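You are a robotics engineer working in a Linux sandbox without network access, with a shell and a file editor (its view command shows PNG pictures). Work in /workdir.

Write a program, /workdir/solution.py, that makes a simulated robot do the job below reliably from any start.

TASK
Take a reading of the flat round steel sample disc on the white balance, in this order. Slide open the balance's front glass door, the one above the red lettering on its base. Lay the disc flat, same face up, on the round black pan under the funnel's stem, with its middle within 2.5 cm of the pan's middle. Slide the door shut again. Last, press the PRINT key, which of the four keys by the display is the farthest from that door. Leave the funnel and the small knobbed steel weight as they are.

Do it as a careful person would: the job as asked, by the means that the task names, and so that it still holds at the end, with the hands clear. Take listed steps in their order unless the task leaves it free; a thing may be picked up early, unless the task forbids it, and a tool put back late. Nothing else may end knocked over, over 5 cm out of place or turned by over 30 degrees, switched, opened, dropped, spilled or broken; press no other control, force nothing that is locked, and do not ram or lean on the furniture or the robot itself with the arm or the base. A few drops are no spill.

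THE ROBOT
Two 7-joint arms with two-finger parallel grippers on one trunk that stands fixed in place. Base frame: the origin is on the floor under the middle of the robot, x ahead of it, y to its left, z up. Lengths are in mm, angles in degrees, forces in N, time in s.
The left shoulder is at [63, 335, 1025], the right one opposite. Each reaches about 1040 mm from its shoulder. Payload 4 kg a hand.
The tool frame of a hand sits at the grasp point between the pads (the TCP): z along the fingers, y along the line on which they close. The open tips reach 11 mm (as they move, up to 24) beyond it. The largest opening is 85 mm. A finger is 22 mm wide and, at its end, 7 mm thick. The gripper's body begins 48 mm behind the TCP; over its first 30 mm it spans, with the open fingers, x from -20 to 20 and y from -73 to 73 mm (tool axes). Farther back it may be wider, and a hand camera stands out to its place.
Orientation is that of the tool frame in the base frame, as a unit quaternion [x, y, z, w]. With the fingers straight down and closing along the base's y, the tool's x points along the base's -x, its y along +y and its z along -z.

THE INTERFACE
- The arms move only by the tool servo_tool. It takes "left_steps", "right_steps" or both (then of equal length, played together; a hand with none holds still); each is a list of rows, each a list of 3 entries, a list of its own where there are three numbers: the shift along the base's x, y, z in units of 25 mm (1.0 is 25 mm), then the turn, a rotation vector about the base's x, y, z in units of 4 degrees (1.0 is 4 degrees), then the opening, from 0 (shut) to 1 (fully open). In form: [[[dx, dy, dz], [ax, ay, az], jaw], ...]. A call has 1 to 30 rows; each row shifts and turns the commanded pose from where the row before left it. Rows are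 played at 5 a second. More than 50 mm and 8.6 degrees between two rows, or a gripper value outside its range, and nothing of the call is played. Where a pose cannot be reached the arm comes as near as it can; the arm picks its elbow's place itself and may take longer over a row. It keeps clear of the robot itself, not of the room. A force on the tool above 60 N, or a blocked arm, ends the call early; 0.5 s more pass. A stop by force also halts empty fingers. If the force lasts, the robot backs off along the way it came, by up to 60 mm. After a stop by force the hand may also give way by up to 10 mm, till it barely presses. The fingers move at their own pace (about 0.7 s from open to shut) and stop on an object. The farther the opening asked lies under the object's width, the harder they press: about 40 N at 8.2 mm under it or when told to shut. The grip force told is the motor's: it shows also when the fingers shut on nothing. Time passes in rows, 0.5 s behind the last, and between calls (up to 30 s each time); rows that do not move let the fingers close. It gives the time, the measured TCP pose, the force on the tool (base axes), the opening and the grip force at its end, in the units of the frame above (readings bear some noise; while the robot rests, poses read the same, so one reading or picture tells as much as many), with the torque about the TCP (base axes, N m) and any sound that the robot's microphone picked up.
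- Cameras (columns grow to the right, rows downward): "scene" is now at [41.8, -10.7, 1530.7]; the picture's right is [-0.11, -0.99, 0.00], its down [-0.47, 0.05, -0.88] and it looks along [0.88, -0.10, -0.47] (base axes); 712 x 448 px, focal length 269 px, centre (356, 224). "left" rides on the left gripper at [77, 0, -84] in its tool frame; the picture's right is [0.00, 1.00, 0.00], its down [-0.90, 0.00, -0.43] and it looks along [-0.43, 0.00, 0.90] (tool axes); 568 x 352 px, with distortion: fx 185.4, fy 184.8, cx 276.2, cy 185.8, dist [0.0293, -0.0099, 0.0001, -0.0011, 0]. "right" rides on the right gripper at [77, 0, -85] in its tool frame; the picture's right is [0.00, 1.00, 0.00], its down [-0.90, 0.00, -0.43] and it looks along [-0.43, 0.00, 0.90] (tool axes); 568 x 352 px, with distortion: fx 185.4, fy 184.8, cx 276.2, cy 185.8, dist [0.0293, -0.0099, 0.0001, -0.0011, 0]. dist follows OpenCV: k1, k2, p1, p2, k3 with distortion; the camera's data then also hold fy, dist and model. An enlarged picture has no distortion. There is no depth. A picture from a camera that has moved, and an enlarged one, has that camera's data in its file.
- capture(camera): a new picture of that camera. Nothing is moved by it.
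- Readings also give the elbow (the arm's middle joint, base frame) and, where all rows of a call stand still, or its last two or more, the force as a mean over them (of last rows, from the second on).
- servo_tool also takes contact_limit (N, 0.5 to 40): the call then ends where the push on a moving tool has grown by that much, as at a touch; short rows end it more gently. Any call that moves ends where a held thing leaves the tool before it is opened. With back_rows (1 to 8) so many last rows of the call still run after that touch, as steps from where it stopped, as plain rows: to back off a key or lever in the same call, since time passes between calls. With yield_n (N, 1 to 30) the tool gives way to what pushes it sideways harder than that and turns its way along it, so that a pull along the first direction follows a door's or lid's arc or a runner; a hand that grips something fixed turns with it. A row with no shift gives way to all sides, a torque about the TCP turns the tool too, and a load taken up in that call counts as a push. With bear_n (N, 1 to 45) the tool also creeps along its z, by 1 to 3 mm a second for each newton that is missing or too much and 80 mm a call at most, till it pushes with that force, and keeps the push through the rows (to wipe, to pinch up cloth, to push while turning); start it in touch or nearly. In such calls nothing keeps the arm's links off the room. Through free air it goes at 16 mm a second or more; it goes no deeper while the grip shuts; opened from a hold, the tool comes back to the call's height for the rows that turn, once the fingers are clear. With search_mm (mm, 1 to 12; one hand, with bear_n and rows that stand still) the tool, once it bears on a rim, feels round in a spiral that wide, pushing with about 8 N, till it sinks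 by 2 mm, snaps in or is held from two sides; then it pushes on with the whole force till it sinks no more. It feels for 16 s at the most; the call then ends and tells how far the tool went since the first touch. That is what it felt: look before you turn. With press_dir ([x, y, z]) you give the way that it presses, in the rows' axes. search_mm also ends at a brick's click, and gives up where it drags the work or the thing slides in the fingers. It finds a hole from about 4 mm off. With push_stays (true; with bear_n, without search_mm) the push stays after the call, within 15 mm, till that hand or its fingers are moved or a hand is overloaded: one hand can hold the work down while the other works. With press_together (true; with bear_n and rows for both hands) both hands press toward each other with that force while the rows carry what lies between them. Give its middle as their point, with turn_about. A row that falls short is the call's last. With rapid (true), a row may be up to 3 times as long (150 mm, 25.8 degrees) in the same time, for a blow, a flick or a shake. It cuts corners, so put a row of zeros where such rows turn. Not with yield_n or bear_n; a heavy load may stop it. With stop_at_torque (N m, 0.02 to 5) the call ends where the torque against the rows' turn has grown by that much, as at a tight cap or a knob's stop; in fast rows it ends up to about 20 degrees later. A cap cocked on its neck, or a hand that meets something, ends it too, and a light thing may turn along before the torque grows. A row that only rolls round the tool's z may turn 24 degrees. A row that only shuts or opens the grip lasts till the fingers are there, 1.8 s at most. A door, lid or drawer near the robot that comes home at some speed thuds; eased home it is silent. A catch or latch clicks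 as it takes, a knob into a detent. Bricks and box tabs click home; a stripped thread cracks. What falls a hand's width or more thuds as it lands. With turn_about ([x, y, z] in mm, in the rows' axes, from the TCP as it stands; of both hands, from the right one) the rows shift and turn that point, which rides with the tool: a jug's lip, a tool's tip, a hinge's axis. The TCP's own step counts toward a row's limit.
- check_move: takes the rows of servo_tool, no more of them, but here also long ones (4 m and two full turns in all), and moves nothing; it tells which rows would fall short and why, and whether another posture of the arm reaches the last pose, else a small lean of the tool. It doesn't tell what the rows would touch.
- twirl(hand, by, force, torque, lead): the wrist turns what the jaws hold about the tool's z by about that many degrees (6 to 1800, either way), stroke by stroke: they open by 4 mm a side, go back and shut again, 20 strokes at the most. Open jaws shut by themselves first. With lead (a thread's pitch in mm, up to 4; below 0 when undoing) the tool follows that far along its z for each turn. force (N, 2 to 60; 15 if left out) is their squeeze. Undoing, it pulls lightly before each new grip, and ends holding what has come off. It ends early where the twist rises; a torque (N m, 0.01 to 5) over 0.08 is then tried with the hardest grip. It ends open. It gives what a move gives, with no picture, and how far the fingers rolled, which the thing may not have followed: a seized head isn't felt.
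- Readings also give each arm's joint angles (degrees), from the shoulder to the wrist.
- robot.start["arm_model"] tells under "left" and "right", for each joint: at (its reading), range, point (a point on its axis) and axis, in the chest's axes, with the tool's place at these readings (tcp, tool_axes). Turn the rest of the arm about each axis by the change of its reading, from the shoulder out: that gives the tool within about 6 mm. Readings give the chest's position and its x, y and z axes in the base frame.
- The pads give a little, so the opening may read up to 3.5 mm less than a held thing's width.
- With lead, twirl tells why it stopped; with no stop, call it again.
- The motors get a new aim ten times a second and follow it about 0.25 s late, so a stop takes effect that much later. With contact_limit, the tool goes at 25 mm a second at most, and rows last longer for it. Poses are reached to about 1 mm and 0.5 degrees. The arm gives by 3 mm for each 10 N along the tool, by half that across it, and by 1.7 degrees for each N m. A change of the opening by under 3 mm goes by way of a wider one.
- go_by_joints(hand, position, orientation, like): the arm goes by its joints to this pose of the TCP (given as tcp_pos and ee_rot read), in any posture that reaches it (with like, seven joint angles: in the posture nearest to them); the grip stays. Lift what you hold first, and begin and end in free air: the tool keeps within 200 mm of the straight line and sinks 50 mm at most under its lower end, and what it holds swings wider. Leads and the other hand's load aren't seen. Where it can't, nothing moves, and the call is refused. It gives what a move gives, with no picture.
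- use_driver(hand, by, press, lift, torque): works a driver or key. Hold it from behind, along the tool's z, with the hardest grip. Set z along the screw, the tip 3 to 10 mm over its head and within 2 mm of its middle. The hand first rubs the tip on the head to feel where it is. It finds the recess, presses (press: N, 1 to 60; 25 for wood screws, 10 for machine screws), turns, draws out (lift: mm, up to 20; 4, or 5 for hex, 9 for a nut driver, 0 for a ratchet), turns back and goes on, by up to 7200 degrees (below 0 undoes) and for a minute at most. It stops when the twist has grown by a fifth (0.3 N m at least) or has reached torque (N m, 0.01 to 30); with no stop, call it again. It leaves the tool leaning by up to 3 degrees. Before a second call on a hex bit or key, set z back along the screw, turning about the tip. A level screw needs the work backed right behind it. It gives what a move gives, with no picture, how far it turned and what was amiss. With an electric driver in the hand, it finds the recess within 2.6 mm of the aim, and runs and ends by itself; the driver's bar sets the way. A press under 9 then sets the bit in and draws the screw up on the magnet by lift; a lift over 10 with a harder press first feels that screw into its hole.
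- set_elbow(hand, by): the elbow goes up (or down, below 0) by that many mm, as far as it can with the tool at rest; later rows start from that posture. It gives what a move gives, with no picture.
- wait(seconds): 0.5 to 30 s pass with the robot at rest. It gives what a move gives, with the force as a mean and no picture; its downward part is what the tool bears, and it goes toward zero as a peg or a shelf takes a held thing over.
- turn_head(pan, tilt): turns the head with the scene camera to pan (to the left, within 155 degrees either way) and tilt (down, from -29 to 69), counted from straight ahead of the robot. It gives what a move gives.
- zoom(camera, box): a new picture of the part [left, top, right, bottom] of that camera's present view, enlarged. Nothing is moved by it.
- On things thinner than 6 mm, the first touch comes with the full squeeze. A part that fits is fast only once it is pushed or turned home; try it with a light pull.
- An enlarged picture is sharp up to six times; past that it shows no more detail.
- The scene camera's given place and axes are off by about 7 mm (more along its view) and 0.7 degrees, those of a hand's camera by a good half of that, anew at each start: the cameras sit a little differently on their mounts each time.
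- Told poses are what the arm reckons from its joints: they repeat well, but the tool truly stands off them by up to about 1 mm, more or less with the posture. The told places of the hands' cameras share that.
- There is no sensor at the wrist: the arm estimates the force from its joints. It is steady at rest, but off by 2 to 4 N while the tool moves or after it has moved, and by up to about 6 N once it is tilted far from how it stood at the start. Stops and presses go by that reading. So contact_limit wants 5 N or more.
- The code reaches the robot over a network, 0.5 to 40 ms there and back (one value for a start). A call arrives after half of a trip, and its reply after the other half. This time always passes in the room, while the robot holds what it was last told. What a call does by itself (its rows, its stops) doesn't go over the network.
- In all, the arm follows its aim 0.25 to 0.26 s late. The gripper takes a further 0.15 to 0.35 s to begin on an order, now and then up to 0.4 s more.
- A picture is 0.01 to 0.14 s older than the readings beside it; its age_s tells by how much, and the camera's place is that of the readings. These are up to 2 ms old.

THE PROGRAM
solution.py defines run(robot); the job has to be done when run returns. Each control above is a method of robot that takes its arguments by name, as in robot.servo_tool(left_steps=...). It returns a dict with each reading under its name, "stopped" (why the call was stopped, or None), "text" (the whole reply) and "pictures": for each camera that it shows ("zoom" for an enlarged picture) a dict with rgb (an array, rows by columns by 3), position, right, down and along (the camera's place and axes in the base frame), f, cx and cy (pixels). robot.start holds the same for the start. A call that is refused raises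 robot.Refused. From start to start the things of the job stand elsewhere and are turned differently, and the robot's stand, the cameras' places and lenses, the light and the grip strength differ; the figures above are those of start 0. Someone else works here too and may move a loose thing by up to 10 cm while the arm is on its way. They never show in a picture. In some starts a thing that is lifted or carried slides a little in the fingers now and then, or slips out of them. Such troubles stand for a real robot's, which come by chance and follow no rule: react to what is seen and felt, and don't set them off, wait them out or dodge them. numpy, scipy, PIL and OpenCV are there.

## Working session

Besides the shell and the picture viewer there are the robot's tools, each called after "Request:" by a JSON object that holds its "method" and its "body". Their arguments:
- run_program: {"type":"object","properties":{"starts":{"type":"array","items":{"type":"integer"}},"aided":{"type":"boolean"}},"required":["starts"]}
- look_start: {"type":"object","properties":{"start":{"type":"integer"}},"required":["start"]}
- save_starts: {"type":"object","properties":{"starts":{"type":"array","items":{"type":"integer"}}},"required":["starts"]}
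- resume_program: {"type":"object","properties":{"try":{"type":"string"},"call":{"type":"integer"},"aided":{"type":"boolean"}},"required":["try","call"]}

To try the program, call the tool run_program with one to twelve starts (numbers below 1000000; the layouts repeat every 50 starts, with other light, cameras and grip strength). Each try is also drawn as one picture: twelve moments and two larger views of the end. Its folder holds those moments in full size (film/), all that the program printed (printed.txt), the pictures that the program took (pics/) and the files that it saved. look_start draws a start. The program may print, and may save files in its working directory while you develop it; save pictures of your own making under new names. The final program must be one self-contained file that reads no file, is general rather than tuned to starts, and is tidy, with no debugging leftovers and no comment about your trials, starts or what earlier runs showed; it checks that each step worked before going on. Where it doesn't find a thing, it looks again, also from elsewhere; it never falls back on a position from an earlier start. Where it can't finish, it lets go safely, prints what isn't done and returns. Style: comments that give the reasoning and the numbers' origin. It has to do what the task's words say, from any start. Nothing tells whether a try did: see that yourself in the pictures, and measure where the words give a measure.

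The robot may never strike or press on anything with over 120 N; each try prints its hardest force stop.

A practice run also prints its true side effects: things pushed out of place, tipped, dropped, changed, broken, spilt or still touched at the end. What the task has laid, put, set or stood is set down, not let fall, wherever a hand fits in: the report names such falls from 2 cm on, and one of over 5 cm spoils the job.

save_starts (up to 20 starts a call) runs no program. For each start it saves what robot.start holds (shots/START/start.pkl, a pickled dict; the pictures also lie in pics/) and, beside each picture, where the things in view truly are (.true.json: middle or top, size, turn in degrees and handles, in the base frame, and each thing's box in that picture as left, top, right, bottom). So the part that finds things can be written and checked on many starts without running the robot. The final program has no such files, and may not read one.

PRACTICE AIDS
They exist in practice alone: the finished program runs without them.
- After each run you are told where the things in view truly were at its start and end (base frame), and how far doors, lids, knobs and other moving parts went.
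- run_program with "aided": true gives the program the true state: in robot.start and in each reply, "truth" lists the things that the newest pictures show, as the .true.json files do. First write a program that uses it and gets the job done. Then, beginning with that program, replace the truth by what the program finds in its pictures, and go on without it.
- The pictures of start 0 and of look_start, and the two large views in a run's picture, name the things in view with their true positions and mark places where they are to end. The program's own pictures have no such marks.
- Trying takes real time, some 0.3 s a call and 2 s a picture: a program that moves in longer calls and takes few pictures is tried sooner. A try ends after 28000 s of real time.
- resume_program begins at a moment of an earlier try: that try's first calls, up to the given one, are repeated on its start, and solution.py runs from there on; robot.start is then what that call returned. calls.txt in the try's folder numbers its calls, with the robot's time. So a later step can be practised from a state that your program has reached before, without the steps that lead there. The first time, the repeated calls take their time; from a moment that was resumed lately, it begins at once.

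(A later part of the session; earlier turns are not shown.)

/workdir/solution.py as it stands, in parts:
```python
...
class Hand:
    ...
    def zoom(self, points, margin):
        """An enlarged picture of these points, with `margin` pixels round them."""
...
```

Request:
{"method": "run_program", "body": {"starts": [8026,8127,8228,8329,8430,8531,8632,8734,8835,8936]}}

```text
start 8026: the program ran to its end; ended at 165 s after 118 calls; force stops 0; side effects: none; picture: runs/034_start8026/film.png
truly, at the start (base frame, mm): balance front door middle [792.0, 120.0, 1099.0], slid to 0.0 (shut 0.0, open 160.0); steel sample disc middle [725.0, -121.0, 914.0], turned 58.0 degrees; steel check weight middle [630.0, -47.0, 930.0], turned -90.0 degrees
truly, at the end (base frame, mm): balance front door middle [792.0, 120.0, 1099.0], slid to 0.0 (shut 0.0, open 160.0); steel sample disc middle [877.0, 115.0, 1010.0], turned 89.0 degrees; middle of the weighing pan top [875.0, 116.0, 1006.0], turned -90.0 degrees; balance print key middle [947.0, -55.0, 959.0], slid to -0.0 (shut 0.0, open 2.0); balance power key middle [827.0, -55.0, 959.0], slid to -0.0 (shut 0.0, open 2.0); balance tare key middle [867.0, -55.0, 959.0], slid to -0.0 (shut 0.0, open 2.0); steel check weight middle [630.0, -47.0, 930.0], turned -90.0 degrees; balance calibrate key middle [907.0, -55.0, 959.0], slid to -0.0 (shut 0.0, open 2.0); analytical balance middle [887.0, 92.0, 1072.0], turned -90.0 degrees; weighing pan middle [887.0, 129.0, 998.0], slid to 0.2 (shut 0.0, open 3.0); balance far door middle [984.0, 116.0, 1089.0], slid to 0.0 (shut 0.0, open 160.0); glass vial middle [1060.0, -178.0, 942.0], turned -90.0 degrees; glass vial middle [1060.0, -206.0,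 942.0], turned -53.0 degrees; control pendant plug middle [525.0, 600.0, 922.0], turned -90.0 degrees; glass vial middle [1059.0, -235.0, 942.0], turned -16.0 degrees; glass vial middle [1093.0, -178.0, 942.0], turned 21.0 degrees
truly, parts that move: balance front door slides from 0 (shut) to 160 (open) mm: 0 at the start, 0 to 160 on the way, 0 at the end; sample number dial turns from 0 (shut) to 180 (open) degrees: 0 at the start, 0 to 0 on the way, 0 at the end; balance print key slides from 0 (shut) to 2 (open) mm: -0 at the start, -0 to -0 on the way, -0 at the end; balance power key slides from 0 (shut) to 2 (open) mm: -0 at the start, -0 to -0 on the way, -0 at the end; balance tare key slides from 0 (shut) to 2 (open) mm: -0 at the start, -0 to -0 on the way, -0 at the end; balance calibrate key slides from 0 (shut) to 2 (open) mm: -0 at the start, -0 to -0 on the way, -0 at the end; weighing pan slides from 0 (shut) to 3 (open) mm: 0 at the start, 0 to 0.2 on the way, 0.2 at the end; balance far door slides from 0 (shut) to 160 (open) mm: 0 at the start, 0 to 0 on the way, 0 at the end
Done.

start 8127: the program ran to its end; ended at 131 s after 90 calls; force stops 0; side effects: none; picture: runs/034_start8127/film.png
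truly, at the start (base frame, mm): balance front door middle [692.0, 120.0, 1099.0], slid to 0.0 (shut 0.0, open 160.0); steel sample disc middle [572.0, -141.0, 914.0], turned 102.0 degrees; middle of the weighing pan top [775.0, 116.0, 1006.0], turned -90.0 degrees; balance print key middle [847.0, -55.0, 959.0], slid to -0.0 (shut 0.0, open 2.0); steel check weight middle [448.0, -200.0, 930.0], turned -90.0 degrees; balance power key middle [727.0, -55.0, 959.0], slid to -0.0 (shut 0.0, open 2.0); analytical balance cord middle [628.0, 352.0, 919.0]
truly, at the end (base frame, mm): balance front door middle [692.0, 120.0, 1099.0], slid to 0.0 (shut 0.0, open 160.0); steel sample disc middle [776.0, 113.0, 1010.0], turned 147.0 degrees; middle of the weighing pan top [775.0, 116.0, 1006.0], turned -90.0 degrees; balance print key middle [847.0, -55.0, 959.0], slid to -0.0 (shut 0.0, open 2.0); balance power key middle [727.0, -55.0, 959.0], slid to -0.0 (shut 0.0, open 2.0); balance tare key middle [767.0, -55.0, 959.0], slid to -0.0 (shut 0.0, open 2.0); balance calibrate key middle [807.0, -55.0, 959.0], slid to -0.0 (shut 0.0, open 2.0); analytical balance middle [787.0, 92.0, 1072.0], turned -90.0 degrees; steel check weight middle [448.0, -200.0, 930.0], turned -90.0 degrees; weighing pan middle [787.0, 129.0, 998.0], slid to 0.2 (shut 0.0, open 3.0); sample number dial middle [545.0, 647.0, 1050.0], turned to 0.0 degrees (shut 0.0, open 180.0); red stop button middle [587.0, 555.0, 1117.0], slid to 0.0 (shut 0.0, open 5.0); control pendant plug middle [425.0, 600.0, 922.0], turned -90.0 degrees; balance far door middle [884.0, 116.0, 1089.0], slid to 0.0 (shut 0.0, open 160.0); control pendant cord middle [447.0, 582.0, 919.0]; glass vial middle [960.0, -178.0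, 942.0], turned -90.0 degrees
truly, parts that move: balance front door slides from 0 (shut) to 160 (open) mm: 0 at the start, 0 to 160 on the way, 0 at the end; balance print key slides from 0 (shut) to 2 (open) mm: -0 at the start, -0 to 1.5 on the way, -0 at the end; balance power key slides from 0 (shut) to 2 (open) mm: -0 at the start, -0 to -0 on the way, -0 at the end; sample number dial turns from 0 (shut) to 180 (open) degrees: 0 at the start, 0 to 0 on the way, 0 at the end; red stop button slides from 0 (shut) to 5 (open) mm: 0 at the start, 0 to 0 on the way, 0 at the end; balance tare key slides from 0 (shut) to 2 (open) mm: -0 at the start, -0 to -0 on the way, -0 at the end; balance calibrate key slides from 0 (shut) to 2 (open) mm: -0 at the start, -0 to -0 on the way, -0 at the end; weighing pan slides from 0 (shut) to 3 (open) mm: 0 at the start, 0 to 0.3 on the way, 0.2 at the end
Done.

start 8228: the program ran to its end; ended at 160 s after 117 calls; force stops 0; side effects: none; picture: runs/034_start8228/film.png
truly, at the start (base frame, mm): balance front door middle [592.0, 120.0, 1099.0], slid to 0.0 (shut 0.0, open 160.0); steel sample disc middle [285.0, -148.0, 914.0], turned 106.0 degrees; red stop button middle [487.0, 555.0, 1117.0], slid to 0.0 (shut 0.0, open 5.0); sample number dial middle [445.0, 647.0, 1050.0], turned to 0.0 degrees (shut 0.0, open 180.0); control pendant plug middle [325.0, 600.0, 922.0], turned -90.0 degrees; control pendant cord middle [347.0, 582.0, 919.0]; steel check weight middle [430.0, -102.0, 930.0], turned -90.0 degrees; control pendant middle [585.0, 662.0, 1020.0], turned -74.0 degrees; balance power key middle [627.0, -55.0, 959.0], slid to -0.0 (shut 0.0, open 2.0); analytical balance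 plug middle [545.0, 420.0, 922.0], turned -90.0 degrees; pendant data plug middle [624.0, 538.0, 935.0], turned -74.0 degrees; balance tare key middle [667.0, -55.0, 959.0], slid to -0.0 (shut 0.0, open 2.0); analytical balance cord middle [528.0, 352.0, 919.0]; balance calibrate key middle [707.0, -55.0, 959.0], slid to -0.0 (shut 0.0, open 2.0)
truly, at the end (base frame, mm): balance front door middle [592.0, 120.0, 1099.0], slid to 0.0 (shut 0.0, open 160.0); steel sample disc middle [677.0, 114.0, 1010.0], turned 135.0 degrees; middle of the weighing pan top [675.0, 116.0, 1006.0], turned -90.0 degrees; balance print key middle [747.0, -55.0, 959.0], slid to -0.0 (shut 0.0, open 2.0); balance power key middle [627.0, -55.0, 959.0], slid to -0.0 (shut 0.0, open 2.0); balance tare key middle [667.0, -55.0, 959.0], slid to -0.0 (shut 0.0, open 2.0); steel check weight middle [430.0, -102.0, 930.0], turned -90.0 degrees; balance calibrate key middle [707.0, -55.0, 959.0], slid to -0.0 (shut 0.0, open 2.0); red stop button middle [487.0, 555.0, 1117.0], slid to 0.0 (shut 0.0, open 5.0); sample number dial middle [445.0, 647.0, 1050.0], turned to 0.0 degrees (shut 0.0, open 180.0); analytical balance middle [687.0, 92.0, 1072.0], turned -90.0 degrees; weighing pan middle [687.0, 129.0, 998.0], slid to 0.2 (shut 0.0, open 3.0); control pendant plug middle [325.0, 600.0, 922.0], turned -90.0 degrees; control pendant cord middle [347.0, 582.0, 919.0]; balance far door middle [784.0, 116.0, 1089.0], slid to 0.0 (shut 0.0, open 160.0); glass vial middle [860.0, -178.0, 942.0], turned -90.0 degrees
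truly, parts that move: balance front door slides from 0 (shut) to 160 (open) mm: 0 at the start, 0 to 160 on the way, 0 at the end; red stop button slides from 0 (shut) to 5 (open) mm: 0 at the start, 0 to 0 on the way, 0 at the end; sample number dial turns from 0 (shut) to 180 (open) degrees: 0 at the start, 0 to 0 on the way, 0 at the end; balance power key slides from 0 (shut) to 2 (open) mm: -0 at the start, -0 to -0 on the way, -0 at the end; balance tare key slides from 0 (shut) to 2 (open) mm: -0 at the start, -0 to -0 on the way, -0 at the end; balance calibrate key slides from 0 (shut) to 2 (open) mm: -0 at the start, -0 to -0 on the way, -0 at the end; balance print key slides from 0 (shut) to 2 (open) mm: -0 at the start, -0 to -0 on the way, -0 at the end; weighing pan slides from 0 (shut) to 3 (open) mm: 0 at the start, 0 to 0.4 on the way, 0.2 at the end
Done.

start 8329: the program ran to its end; ended at 130 s after 92 calls; force stops 0; side effects: none; picture: runs/034_start8329/film.png
truly, at the start (base frame, mm): balance front door middle [542.0, 70.0, 1099.0], slid to 0.0 (shut 0.0, open 160.0); steel sample disc middle [480.0, 133.0, 914.0], turned -166.0 degrees; middle of the weighing pan top [625.0, 66.0, 1006.0], turned -90.0 degrees; balance print key middle [697.0, -105.0, 959.0], slid to -0.0 (shut 0.0, open 2.0); steel check weight middle [458.0, -250.0, 930.0], turned -90.0 degrees; balance power key middle [577.0, -105.0, 959.0], slid to -0.0 (shut 0.0, open 2.0); balance tare key middle [617.0, -105.0, 959.0], slid to -0.0 (shut 0.0, open 2.0); analytical balance cord middle [478.0, 302.0, 919.0]; red stop button middle [437.0, 505.0, 1117.0], slid to 0.0 (shut 0.0, open 5.0); analytical balance middle [637.0, 42.0,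 1072.0], turned -90.0 degrees; balance calibrate key middle [657.0, -105.0, 959.0], slid to -0.0 (shut 0.0, open 2.0); balance data plug middle [592.0, 224.0, 941.0], turned -90.0 degrees; weighing pan middle [637.0, 79.0, 998.0], slid to 0.0 (shut 0.0, open 3.0); analytical balance plug middle [495.0, 370.0, 922.0], turned -90.0 degrees; balance far door middle [734.0, 67.0, 1089.0], slid to 0.0 (shut 0.0, open 160.0); grey data lead middle [596.0, 356.0, 920.0]
truly, at the end (base frame, mm): balance front door middle [542.0, 70.0, 1099.0], slid to 0.0 (shut 0.0, open 160.0); steel sample disc middle [626.0, 65.0, 1010.0], turned -164.0 degrees; middle of the weighing pan top [625.0, 66.0, 1006.0], turned -90.0 degrees; balance print key middle [697.0, -105.0, 959.0], slid to -0.0 (shut 0.0, open 2.0); balance power key middle [577.0, -105.0, 959.0], slid to -0.0 (shut 0.0, open 2.0); balance tare key middle [617.0, -105.0, 959.0], slid to -0.0 (shut 0.0, open 2.0); steel check weight middle [458.0, -250.0, 930.0], turned -90.0 degrees; red stop button middle [437.0, 505.0, 1117.0], slid to 0.0 (shut 0.0, open 5.0); balance calibrate key middle [657.0, -105.0, 959.0], slid to -0.0 (shut 0.0, open 2.0); sample number dial middle [395.0, 597.0, 1050.0], turned to 0.0 degrees (shut 0.0, open 180.0); analytical balance middle [637.0, 42.0, 1072.0], turned -90.0 degrees; weighing pan middle [637.0, 79.0, 998.0], slid to 0.2 (shut 0.0, open 3.0); control pendant plug middle [275.0, 550.0, 922.0], turned -90.0 degrees; control pendant cord middle [297.0, 532.0, 919.0]; balance far door middle [734.0, 67.0, 1089.0], slid to 0.0 (shut 0.0, open 160.0); control pendant middle [535.0, 612.0, 1020.0], turned -74.0 degrees
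truly, parts that move: balance front door slides from 0 (shut) to 160 (open) mm: 0 at the start, 0 to 160 on the way, 0 at the end; balance print key slides from 0 (shut) to 2 (open) mm: -0 at the start, -0 to -0 on the way, -0 at the end; balance power key slides from 0 (shut) to 2 (open) mm: -0 at the start, -0 to -0 on the way, -0 at the end; balance tare key slides from 0 (shut) to 2 (open) mm: -0 at the start, -0 to -0 on the way, -0 at the end; red stop button slides from 0 (shut) to 5 (open) mm: 0 at the start, 0 to 0 on the way, 0 at the end; balance calibrate key slides from 0 (shut) to 2 (open) mm: -0 at the start, -0 to -0 on the way, -0 at the end; weighing pan slides from 0 (shut) to 3 (open) mm: 0 at the start, 0 to 0.3 on the way, 0.2 at the end; balance far door slides from 0 (shut) to 160 (open) mm: 0 at the start, 0 to 0 on the way, 0 at the end
Done.

start 8430: the program ran to its end; ended at 146 s after 99 calls; force stops 0; side effects: none; picture: runs/034_start8430/film.png
truly, at the start (base frame, mm): balance front door middle [492.0, 120.0, 1099.0], slid to 0.0 (shut 0.0, open 160.0); steel sample disc middle [409.0, -65.0, 914.0], turned -135.0 degrees; balance print key middle [647.0, -55.0, 959.0], slid to -0.0 (shut 0.0, open 2.0); red stop button middle [387.0, 555.0, 1117.0], slid to 0.0 (shut 0.0, open 5.0); sample number dial middle [345.0, 647.0, 1050.0], turned to 0.0 degrees (shut 0.0, open 180.0); control pendant plug middle [225.0, 600.0, 922.0], turned -90.0 degrees; control pendant cord middle [247.0, 582.0, 919.0]; control pendant middle [485.0, 662.0, 1020.0], turned -74.0 degrees; balance power key middle [527.0, -55.0, 959.0], slid to -0.0 (shut 0.0, open 2.0); balance tare key middle [567.0, -55.0, 959.0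], slid to -0.0 (shut 0.0, open 2.0); balance calibrate key middle [607.0, -55.0, 959.0], slid to -0.0 (shut 0.0, open 2.0); analytical balance plug middle [445.0, 420.0, 922.0], turned -90.0 degrees; pendant data plug middle [524.0, 539.0, 935.0], turned -74.0 degrees; analytical balance middle [587.0, 92.0, 1072.0], turned -90.0 degrees; steel check weight middle [330.0, -367.0, 930.0], turned -90.0 degrees; weighing pan middle [587.0, 129.0, 998.0], slid to 0.0 (shut 0.0, open 3.0)
truly, at the end (base frame, mm): balance front door middle [492.0, 120.0, 1099.0], slid to 0.0 (shut 0.0, open 160.0); steel sample disc middle [575.0, 115.0, 1010.0], turned -90.0 degrees; balance print key middle [647.0, -55.0, 959.0], slid to -0.0 (shut 0.0, open 2.0); balance power key middle [527.0, -55.0, 959.0], slid to -0.0 (shut 0.0, open 2.0); balance tare key middle [567.0, -55.0, 959.0], slid to -0.0 (shut 0.0, open 2.0); balance calibrate key middle [607.0, -55.0, 959.0], slid to -0.0 (shut 0.0, open 2.0); analytical balance middle [587.0, 92.0, 1072.0], turned -90.0 degrees; weighing pan middle [587.0, 129.0, 998.0], slid to 0.2 (shut 0.0, open 3.0); acrylic cabinet door middle [558.0, -682.0, 1163.0], turned to 0.0 degrees (shut 0.0, open 100.0); steel check weight middle [330.0, -367.0, 930.0], turned -90.0 degrees; balance far door middle [684.0, 117.0, 1089.0], slid to 0.0 (shut 0.0, open 160.0); glass vial middle [760.0, -178.0, 942.0], turned -90.0 degrees; glass vial middle [760.0, -206.0, 942.0], turned -53.0 degrees; glass vial middle [759.0, -235.0, 942.0], turned -16.0 degrees; glass vial middle [793.0, -178.0, 942.0], turned 21.0 degrees; glass vial middle [792.0, -207.0, 942.0], turned 58.0 degrees
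truly, parts that move: balance front door slides from 0 (shut) to 160 (open) mm: 0 at the start, 0 to 160 on the way, 0 at the end; balance print key slides from 0 (shut) to 2 (open) mm: -0 at the start, -0 to 1.5 on the way, -0 at the end; red stop button slides from 0 (shut) to 5 (open) mm: 0 at the start, 0 to 0 on the way, 0 at the end; sample number dial turns from 0 (shut) to 180 (open) degrees: 0 at the start, 0 to 0 on the way, 0 at the end; balance power key slides from 0 (shut) to 2 (open) mm: -0 at the start, -0 to -0 on the way, -0 at the end; balance tare key slides from 0 (shut) to 2 (open) mm: -0 at the start, -0 to -0 on the way, -0 at the end; balance calibrate key slides from 0 (shut) to 2 (open) mm: -0 at the start, -0 to -0 on the way, -0 at the end; weighing pan slides from 0 (shut) to 3 (open) mm: 0 at the start, 0 to 0.3 on the way, 0.2 at the end
Done.

start 8531: the program ran to its end; ended at 138 s after 95 calls; force stops 0; side effects: none; picture: runs/034_start8531/film.png
truly, at the start (base frame, mm): balance front door middle [542.0, 170.0, 1099.0], slid to 0.0 (shut 0.0, open 160.0); steel sample disc middle [410.0, 112.0, 914.0], turned 129.0 degrees; middle of the weighing pan top [625.0, 166.0, 1006.0], turned -90.0 degrees; balance print key middle [697.0, -5.0, 959.0], slid to -0.0 (shut 0.0, open 2.0); steel check weight middle [311.0, -150.0, 930.0], turned -90.0 degrees; analytical balance cord middle [478.0, 402.0, 919.0]; balance power key middle [577.0, -5.0, 959.0], slid to -0.0 (shut 0.0, open 2.0); red stop button middle [437.0, 605.0, 1117.0], slid to 0.0 (shut 0.0, open 5.0); balance data plug middle [592.0, 324.0, 941.0], turned -90.0 degrees; analytical balance plug middle [495.0, 470.0, 922.0], turned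 -90.0 degrees; balance tare key middle [617.0, -5.0, 959.0], slid to -0.0 (shut 0.0, open 2.0); weighing pan middle [637.0, 179.0, 998.0], slid to 0.0 (shut 0.0, open 3.0); analytical balance middle [637.0, 142.0, 1072.0], turned -90.0 degrees; balance calibrate key middle [657.0, -5.0, 959.0], slid to -0.0 (shut 0.0, open 2.0); grey data lead middle [596.0, 456.0, 920.0]; balance far door middle [734.0, 167.0, 1089.0], slid to 0.0 (shut 0.0, open 160.0)
truly, at the end (base frame, mm): balance front door middle [542.0, 170.0, 1099.0], slid to 0.0 (shut 0.0, open 160.0); steel sample disc middle [627.0, 166.0, 1010.0], turned 144.0 degrees; middle of the weighing pan top [625.0, 166.0, 1006.0], turned -90.0 degrees; balance power key middle [577.0, -5.0, 959.0], slid to -0.0 (shut 0.0, open 2.0); balance tare key middle [617.0, -5.0, 959.0], slid to -0.0 (shut 0.0, open 2.0); steel check weight middle [311.0, -150.0, 930.0], turned -90.0 degrees; analytical balance middle [637.0, 142.0, 1072.0], turned -90.0 degrees; weighing pan middle [637.0, 179.0, 998.0], slid to 0.2 (shut 0.0, open 3.0); acrylic cabinet door middle [608.0, -632.0, 1163.0], turned to 0.0 degrees (shut 0.0, open 100.0); balance far door middle [734.0, 167.0, 1089.0], slid to 0.0 (shut 0.0, open 160.0); balance data plug middle [592.0, 324.0, 941.0], turned -90.0 degrees; black vial rack middle [891.0, -157.0, 923.0], turned -91.0 degrees
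truly, parts that move: balance front door slides from 0 (shut) to 160 (open) mm: 0 at the start, 0 to 160 on the way, 0 at the end; balance print key slides from 0 (shut) to 2 (open) mm: -0 at the start, -0 to -0 on the way, -0 at the end; balance power key slides from 0 (shut) to 2 (open) mm: -0 at the start, -0 to -0 on the way, -0 at the end; red stop button slides from 0 (shut) to 5 (open) mm: 0 at the start, 0 to 0 on the way, 0 at the end; balance tare key slides from 0 (shut) to 2 (open) mm: -0 at the start, -0 to -0 on the way, -0 at the end; weighing pan slides from 0 (shut) to 3 (open) mm: 0 at the start, 0 to 0.6 on the way, 0.2 at the end; balance calibrate key slides from 0 (shut) to 2 (open) mm: -0 at the start, -0 to -0 on the way, -0 at the end; balance far door slides from 0 (shut) to 160 (open) mm: 0 at the start, 0 to 0 on the way, 0 at the end
Done.

start 8632: the program ran to its end; ended at 128 s after 86 calls; force stops 0; side effects: none; picture: runs/034_start8632/film.png
truly, at the start (base frame, mm): balance front door middle [592.0, 120.0, 1099.0], slid to 0.0 (shut 0.0, open 160.0); steel sample disc middle [456.0, 16.0, 914.0], turned -164.0 degrees; middle of the weighing pan top [675.0, 116.0, 1006.0], turned -90.0 degrees; balance print key middle [747.0, -55.0, 959.0], slid to -0.0 (shut 0.0, open 2.0); steel check weight middle [430.0, -77.0, 930.0], turned -90.0 degrees; analytical balance cord middle [528.0, 352.0, 919.0]; balance power key middle [627.0, -55.0, 959.0], slid to -0.0 (shut 0.0, open 2.0); weighing pan middle [687.0, 129.0, 998.0], slid to 0.0 (shut 0.0, open 3.0); balance data plug middle [642.0, 274.0, 941.0], turned -90.0 degrees; analytical balance middle [687.0, 92.0, 1072.0], turned -90.0 degrees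; red stop button middle [487.0, 555.0, 1117.0], slid to 0.0 (shut 0.0, open 5.0); analytical balance plug middle [545.0, 420.0, 922.0], turned -90.0 degrees; balance tare key middle [667.0, -55.0, 959.0], slid to -0.0 (shut 0.0, open 2.0)
truly, at the end (base frame, mm): balance front door middle [592.0, 120.0, 1099.0], slid to 0.0 (shut 0.0, open 160.0); steel sample disc middle [677.0, 116.0, 1010.0], turned -135.0 degrees; middle of the weighing pan top [675.0, 116.0, 1006.0], turned -90.0 degrees; balance print key middle [747.0, -55.0, 959.0], slid to -0.0 (shut 0.0, open 2.0); balance power key middle [627.0, -55.0, 959.0], slid to -0.0 (shut 0.0, open 2.0); balance tare key middle [667.0, -55.0, 959.0], slid to -0.0 (shut 0.0, open 2.0); steel check weight middle [430.0, -77.0, 930.0], turned -90.0 degrees; balance calibrate key middle [707.0, -55.0, 959.0], slid to -0.0 (shut 0.0, open 2.0); red stop button middle [487.0, 555.0, 1117.0], slid to 0.0 (shut 0.0, open 5.0); sample number dial middle [445.0, 647.0, 1050.0], turned to 0.0 degrees (shut 0.0, open 180.0); analytical balance middle [687.0, 92.0, 1072.0], turned -90.0 degrees; weighing pan middle [687.0, 129.0, 998.0], slid to 0.2 (shut 0.0, open 3.0); control pendant plug middle [325.0, 600.0, 922.0], turned -90.0 degrees; control pendant cord middle [347.0, 582.0, 919.0]; balance far door middle [784.0, 116.0, 1089.0], slid to 0.0 (shut 0.0, open 160.0); glass vial middle [860.0, -178.0, 942.0], turned -90.0 degrees
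truly, parts that move: balance front door slides from 0 (shut) to 160 (open) mm: 0 at the start, 0 to 160 on the way, 0 at the end; balance print key slides from 0 (shut) to 2 (open) mm: -0 at the start, -0 to 1.5 on the way, -0 at the end; balance power key slides from 0 (shut) to 2 (open) mm: -0 at the start, -0 to -0 on the way, -0 at the end; weighing pan slides from 0 (shut) to 3 (open) mm: 0 at the start, 0 to 0.4 on the way, 0.2 at the end; red stop button slides from 0 (shut) to 5 (open) mm: 0 at the start, 0 to 0 on the way, 0 at the end; balance tare key slides from 0 (shut) to 2 (open) mm: -0 at the start, -0 to -0 on the way, -0 at the end; sample number dial turns from 0 (shut) to 180 (open) degrees: 0 at the start, 0 to 0 on the way, 0 at the end; balance calibrate key slides from 0 (shut) to 2 (open) mm: -0 at the start, -0 to -0 on the way, -0 at the end
Done.

start 8734: the program ran to its end; ended at 135 s after 91 calls; force stops 0; side effects: none; picture: runs/034_start8734/film.png
truly, at the start (base frame, mm): balance front door middle [742.0, 70.0, 1099.0], slid to 0.0 (shut 0.0, open 160.0); steel sample disc middle [434.0, -142.0, 914.0], turned -173.0 degrees; middle of the weighing pan top [825.0, 66.0, 1006.0], turned -90.0 degrees; steel check weight middle [580.0, -366.0, 930.0], turned -90.0 degrees
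truly, at the end (base frame, mm): balance front door middle [742.0, 70.0, 1099.0], slid to 0.0 (shut 0.0, open 160.0); steel sample disc middle [825.0, 65.0, 1010.0], turned -115.0 degrees; middle of the weighing pan top [825.0, 66.0, 1006.0], turned -90.0 degrees; balance print key middle [897.0, -105.0, 959.0], slid to -0.0 (shut 0.0, open 2.0); balance power key middle [777.0, -105.0, 959.0], slid to -0.0 (shut 0.0, open 2.0); balance tare key middle [817.0, -105.0, 959.0], slid to -0.0 (shut 0.0, open 2.0); balance calibrate key middle [857.0, -105.0, 959.0], slid to -0.0 (shut 0.0, open 2.0); analytical balance middle [837.0, 42.0, 1072.0], turned -90.0 degrees; steel check weight middle [580.0, -366.0, 930.0], turned -90.0 degrees; weighing pan middle [837.0, 79.0, 998.0], slid to 0.2 (shut 0.0, open 3.0); balance far door middle [934.0, 66.0, 1089.0], slid to 0.0 (shut 0.0, open 160.0); control pendant plug middle [475.0, 550.0, 922.0], turned -90.0 degrees; sample number dial middle [595.0, 597.0, 1050.0], turned to 0.0 degrees (shut 0.0, open 180.0); glass vial middle [1010.0, -228.0, 942.0], turned -90.0 degrees; glass vial middle [1010.0, -256.0, 942.0], turned -53.0 degrees; control pendant cord middle [497.0, 532.0, 919.0]
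truly, parts that move: balance front door slides from 0 (shut) to 160 (open) mm: 0 at the start, 0 to 160 on the way, 0 at the end; sample number dial turns from 0 (shut) to 180 (open) degrees: 0 at the start, 0 to 0 on the way, 0 at the end; red stop button slides from 0 (shut) to 5 (open) mm: 0 at the start, 0 to 0 on the way, 0 at the end; balance print key slides from 0 (shut) to 2 (open) mm: -0 at the start, -0 to -0 on the way, -0 at the end; balance power key slides from 0 (shut) to 2 (open) mm: -0 at the start, -0 to -0 on the way, -0 at the end; balance tare key slides from 0 (shut) to 2 (open) mm: -0 at the start, -0 to -0 on the way, -0 at the end; balance calibrate key slides from 0 (shut) to 2 (open) mm: -0 at the start, -0 to -0 on the way, -0 at the end; weighing pan slides from 0 (shut) to 3 (open) mm: 0 at the start, 0 to 0.3 on the way, 0.2 at the end
Done.

start 8835: the program ran to its end; ended at 177 s after 133 calls; force stops 0; side effects: none; picture: runs/034_start8835/film.png
truly, at the start (base frame, mm): balance front door middle [542.0, 70.0, 1099.0], slid to 0.0 (shut 0.0, open 160.0); steel sample disc middle [471.0, 27.0, 914.0], turned -44.0 degrees; middle of the weighing pan top [625.0, 66.0, 1006.0], turned -90.0 degrees; balance print key middle [697.0, -105.0, 959.0], slid to -0.0 (shut 0.0, open 2.0); steel check weight middle [380.0, -113.0, 930.0], turned -90.0 degrees; balance power key middle [577.0, -105.0, 959.0], slid to -0.0 (shut 0.0, open 2.0); red stop button middle [437.0, 505.0, 1117.0], slid to 0.0 (shut 0.0, open 5.0); analytical balance cord middle [478.0, 302.0, 919.0]; balance tare key middle [617.0, -105.0, 959.0], slid to -0.0 (shut 0.0, open 2.0); analytical balance plug middle [495.0, 370.0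, 922.0], turned -90.0 degrees; balance data plug middle [592.0, 224.0, 941.0], turned -90.0 degrees; balance calibrate key middle [657.0, -105.0, 959.0], slid to -0.0 (shut 0.0, open 2.0); weighing pan middle [637.0, 79.0, 998.0], slid to 0.0 (shut 0.0, open 3.0); analytical balance middle [637.0, 42.0, 1072.0], turned -90.0 degrees; grey data lead middle [596.0, 356.0, 920.0]; balance far door middle [734.0, 67.0, 1089.0], slid to 0.0 (shut 0.0, open 160.0)
truly, at the end (base frame, mm): balance front door middle [542.0, 70.0, 1099.0], slid to 0.0 (shut 0.0, open 160.0); steel sample disc middle [627.0, 64.0, 1010.0], turned -11.0 degrees; middle of the weighing pan top [625.0, 66.0, 1006.0], turned -90.0 degrees; balance print key middle [697.0, -105.0, 959.0], slid to -0.0 (shut 0.0, open 2.0); balance power key middle [577.0, -105.0, 959.0], slid to -0.0 (shut 0.0, open 2.0); balance tare key middle [617.0, -105.0, 959.0], slid to -0.0 (shut 0.0, open 2.0); red stop button middle [437.0, 505.0, 1117.0], slid to 0.0 (shut 0.0, open 5.0); steel check weight middle [380.0, -113.0, 930.0], turned -90.0 degrees; sample number dial middle [395.0, 597.0, 1050.0], turned to 0.0 degrees (shut 0.0, open 180.0); balance calibrate key middle [657.0, -105.0, 959.0], slid to -0.0 (shut 0.0, open 2.0); analytical balance middle [637.0, 42.0, 1072.0], turned -90.0 degrees; weighing pan middle [637.0, 79.0, 998.0], slid to 0.2 (shut 0.0, open 3.0); control pendant plug middle [275.0, 550.0, 922.0], turned -90.0 degrees; control pendant cord middle [297.0, 532.0, 919.0]; balance far door middle [734.0, 67.0, 1089.0], slid to 0.0 (shut 0.0, open 160.0); control pendant middle [535.0, 612.0, 1020.0], turned -74.0 degrees
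truly, parts that move: balance front door slides from 0 (shut) to 160 (open) mm: 0 at the start, 0 to 160 on the way, 0 at the end; balance print key slides from 0 (shut) to 2 (open) mm: -0 at the start, -0 to 1.5 on the way, -0 at the end; balance power key slides from 0 (shut) to 2 (open) mm: -0 at the start, -0 to -0 on the way, -0 at the end; red stop button slides from 0 (shut) to 5 (open) mm: 0 at the start, 0 to 0 on the way, 0 at the end; balance tare key slides from 0 (shut) to 2 (open) mm: -0 at the start, -0 to -0 on the way, -0 at the end; balance calibrate key slides from 0 (shut) to 2 (open) mm: -0 at the start, -0 to -0 on the way, -0 at the end; weighing pan slides from 0 (shut) to 3 (open) mm: 0 at the start, 0 to 0.6 on the way, 0.2 at the end; balance far door slides from 0 (shut) to 160 (open) mm: 0 at the start, 0 to 0 on the way, 0 at the end
The disc slipped out of the fingers.
The disc slipped out of the fingers.
Done.

start 8936: the program ran to its end; ended at 172 s after 122 calls; force stops 0; side effects: none; picture: runs/034_start8936/film.png
truly, at the start (base frame, mm): balance front door middle [792.0, 120.0, 1099.0], slid to 0.0 (shut 0.0, open 160.0); steel sample disc middle [578.0, -184.0, 914.0], turned 134.0 degrees; balance print key middle [947.0, -55.0, 959.0], slid to -0.0 (shut 0.0, open 2.0)
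truly, at the end (base frame, mm): balance front door middle [792.0, 120.0, 1099.0], slid to 0.0 (shut 0.0, open 160.0); steel sample disc middle [877.0, 115.0, 1010.0], turned -137.0 degrees; middle of the weighing pan top [875.0, 116.0, 1006.0], turned -90.0 degrees; balance print key middle [947.0, -55.0, 959.0], slid to -0.0 (shut 0.0, open 2.0); balance power key middle [827.0, -55.0, 959.0], slid to -0.0 (shut 0.0, open 2.0); balance tare key middle [867.0, -55.0, 959.0], slid to -0.0 (shut 0.0, open 2.0); balance calibrate key middle [907.0, -55.0, 959.0], slid to -0.0 (shut 0.0, open 2.0); analytical balance middle [887.0, 92.0, 1072.0], turned -90.0 degrees; weighing pan middle [887.0, 129.0, 998.0], slid to 0.2 (shut 0.0, open 3.0); steel check weight middle [630.0, -364.0, 930.0], turned -90.0 degrees; balance far door middle [984.0, 116.0, 1089.0], slid to 0.0 (shut 0.0, open 160.0); glass vial middle [1060.0, -178.0, 942.0], turned -90.0 degrees; glass vial middle [1060.0, -206.0, 942.0], turned -53.0 degrees; control pendant plug middle [525.0, 600.0, 922.0], turned -90.0 degrees; glass vial middle [1059.0, -235.0, 942.0], turned -16.0 degrees; glass vial middle [1093.0, -178.0, 942.0], turned 21.0 degrees
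truly, parts that move: balance front door slides from 0 (shut) to 160 (open) mm: 0 at the start, 0 to 160 on the way, 0 at the end; balance print key slides from 0 (shut) to 2 (open) mm: -0 at the start, -0 to 1.5 on the way, -0 at the end; sample number dial turns from 0 (shut) to 180 (open) degrees: 0 at the start, 0 to 0 on the way, 0 at the end; balance power key slides from 0 (shut) to 2 (open) mm: -0 at the start, -0 to -0 on the way, -0 at the end; balance tare key slides from 0 (shut) to 2 (open) mm: -0 at the start, -0 to -0 on the way, -0 at the end; balance calibrate key slides from 0 (shut) to 2 (open) mm: -0 at the start, -0 to -0 on the way, -0 at the end; weighing pan slides from 0 (shut) to 3 (open) mm: 0 at the start, 0 to 0.4 on the way, 0.2 at the end; balance far door slides from 0 (shut) to 160 (open) mm: 0 at the start, 0 to 0 on the way, 0 at the end
The disc slipped out of the fingers.
Done.
```

```bash
cd /workdir; cmp solution.py dev/final_v3.py && echo "solution.py is v3"
cat > dev/pan_sheet.py <<'EOF'
"""Contact sheet of each try's last close-up of the pan: python dev/pan_sheet.py 034"""
import glob, os, sys
import numpy as np
from PIL import Image, ImageDraw
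runs = sorted(r for n in sys.argv[1:] for r in glob.glob(f'runs/{n}_start*'))
W, H, C = 250, 160, 5
sheet = Image.new('RGB', (C * W, -(-len(runs) // C) * H))
for i, r in enumerate(runs):
    for f in sorted(glob.glob(r + '/pics/*zoom.png'))[::-1]:
        im = Image.open(f).convert('RGB')
        g = np.asarray(im.convert('L')); h, w = g.shape
        if (g[h // 4:, w // 4:3 * w // 4] < 90).mean() > 0.4:
            break
    im.thumbnail((W, H))
    ImageDraw.Draw(im).text((3, 3), r.split('start')[1] + ' ' + os.path.basename(f)[:3], fill=(255, 0, 0))
    sheet.paste(im, (i % C * W, i // C * H))
sheet.save(f'/tmp/pan_{sys.argv[1]}.png')
EOF
python dev/pan_sheet.py 034
```

```text
solution.py is v3
```

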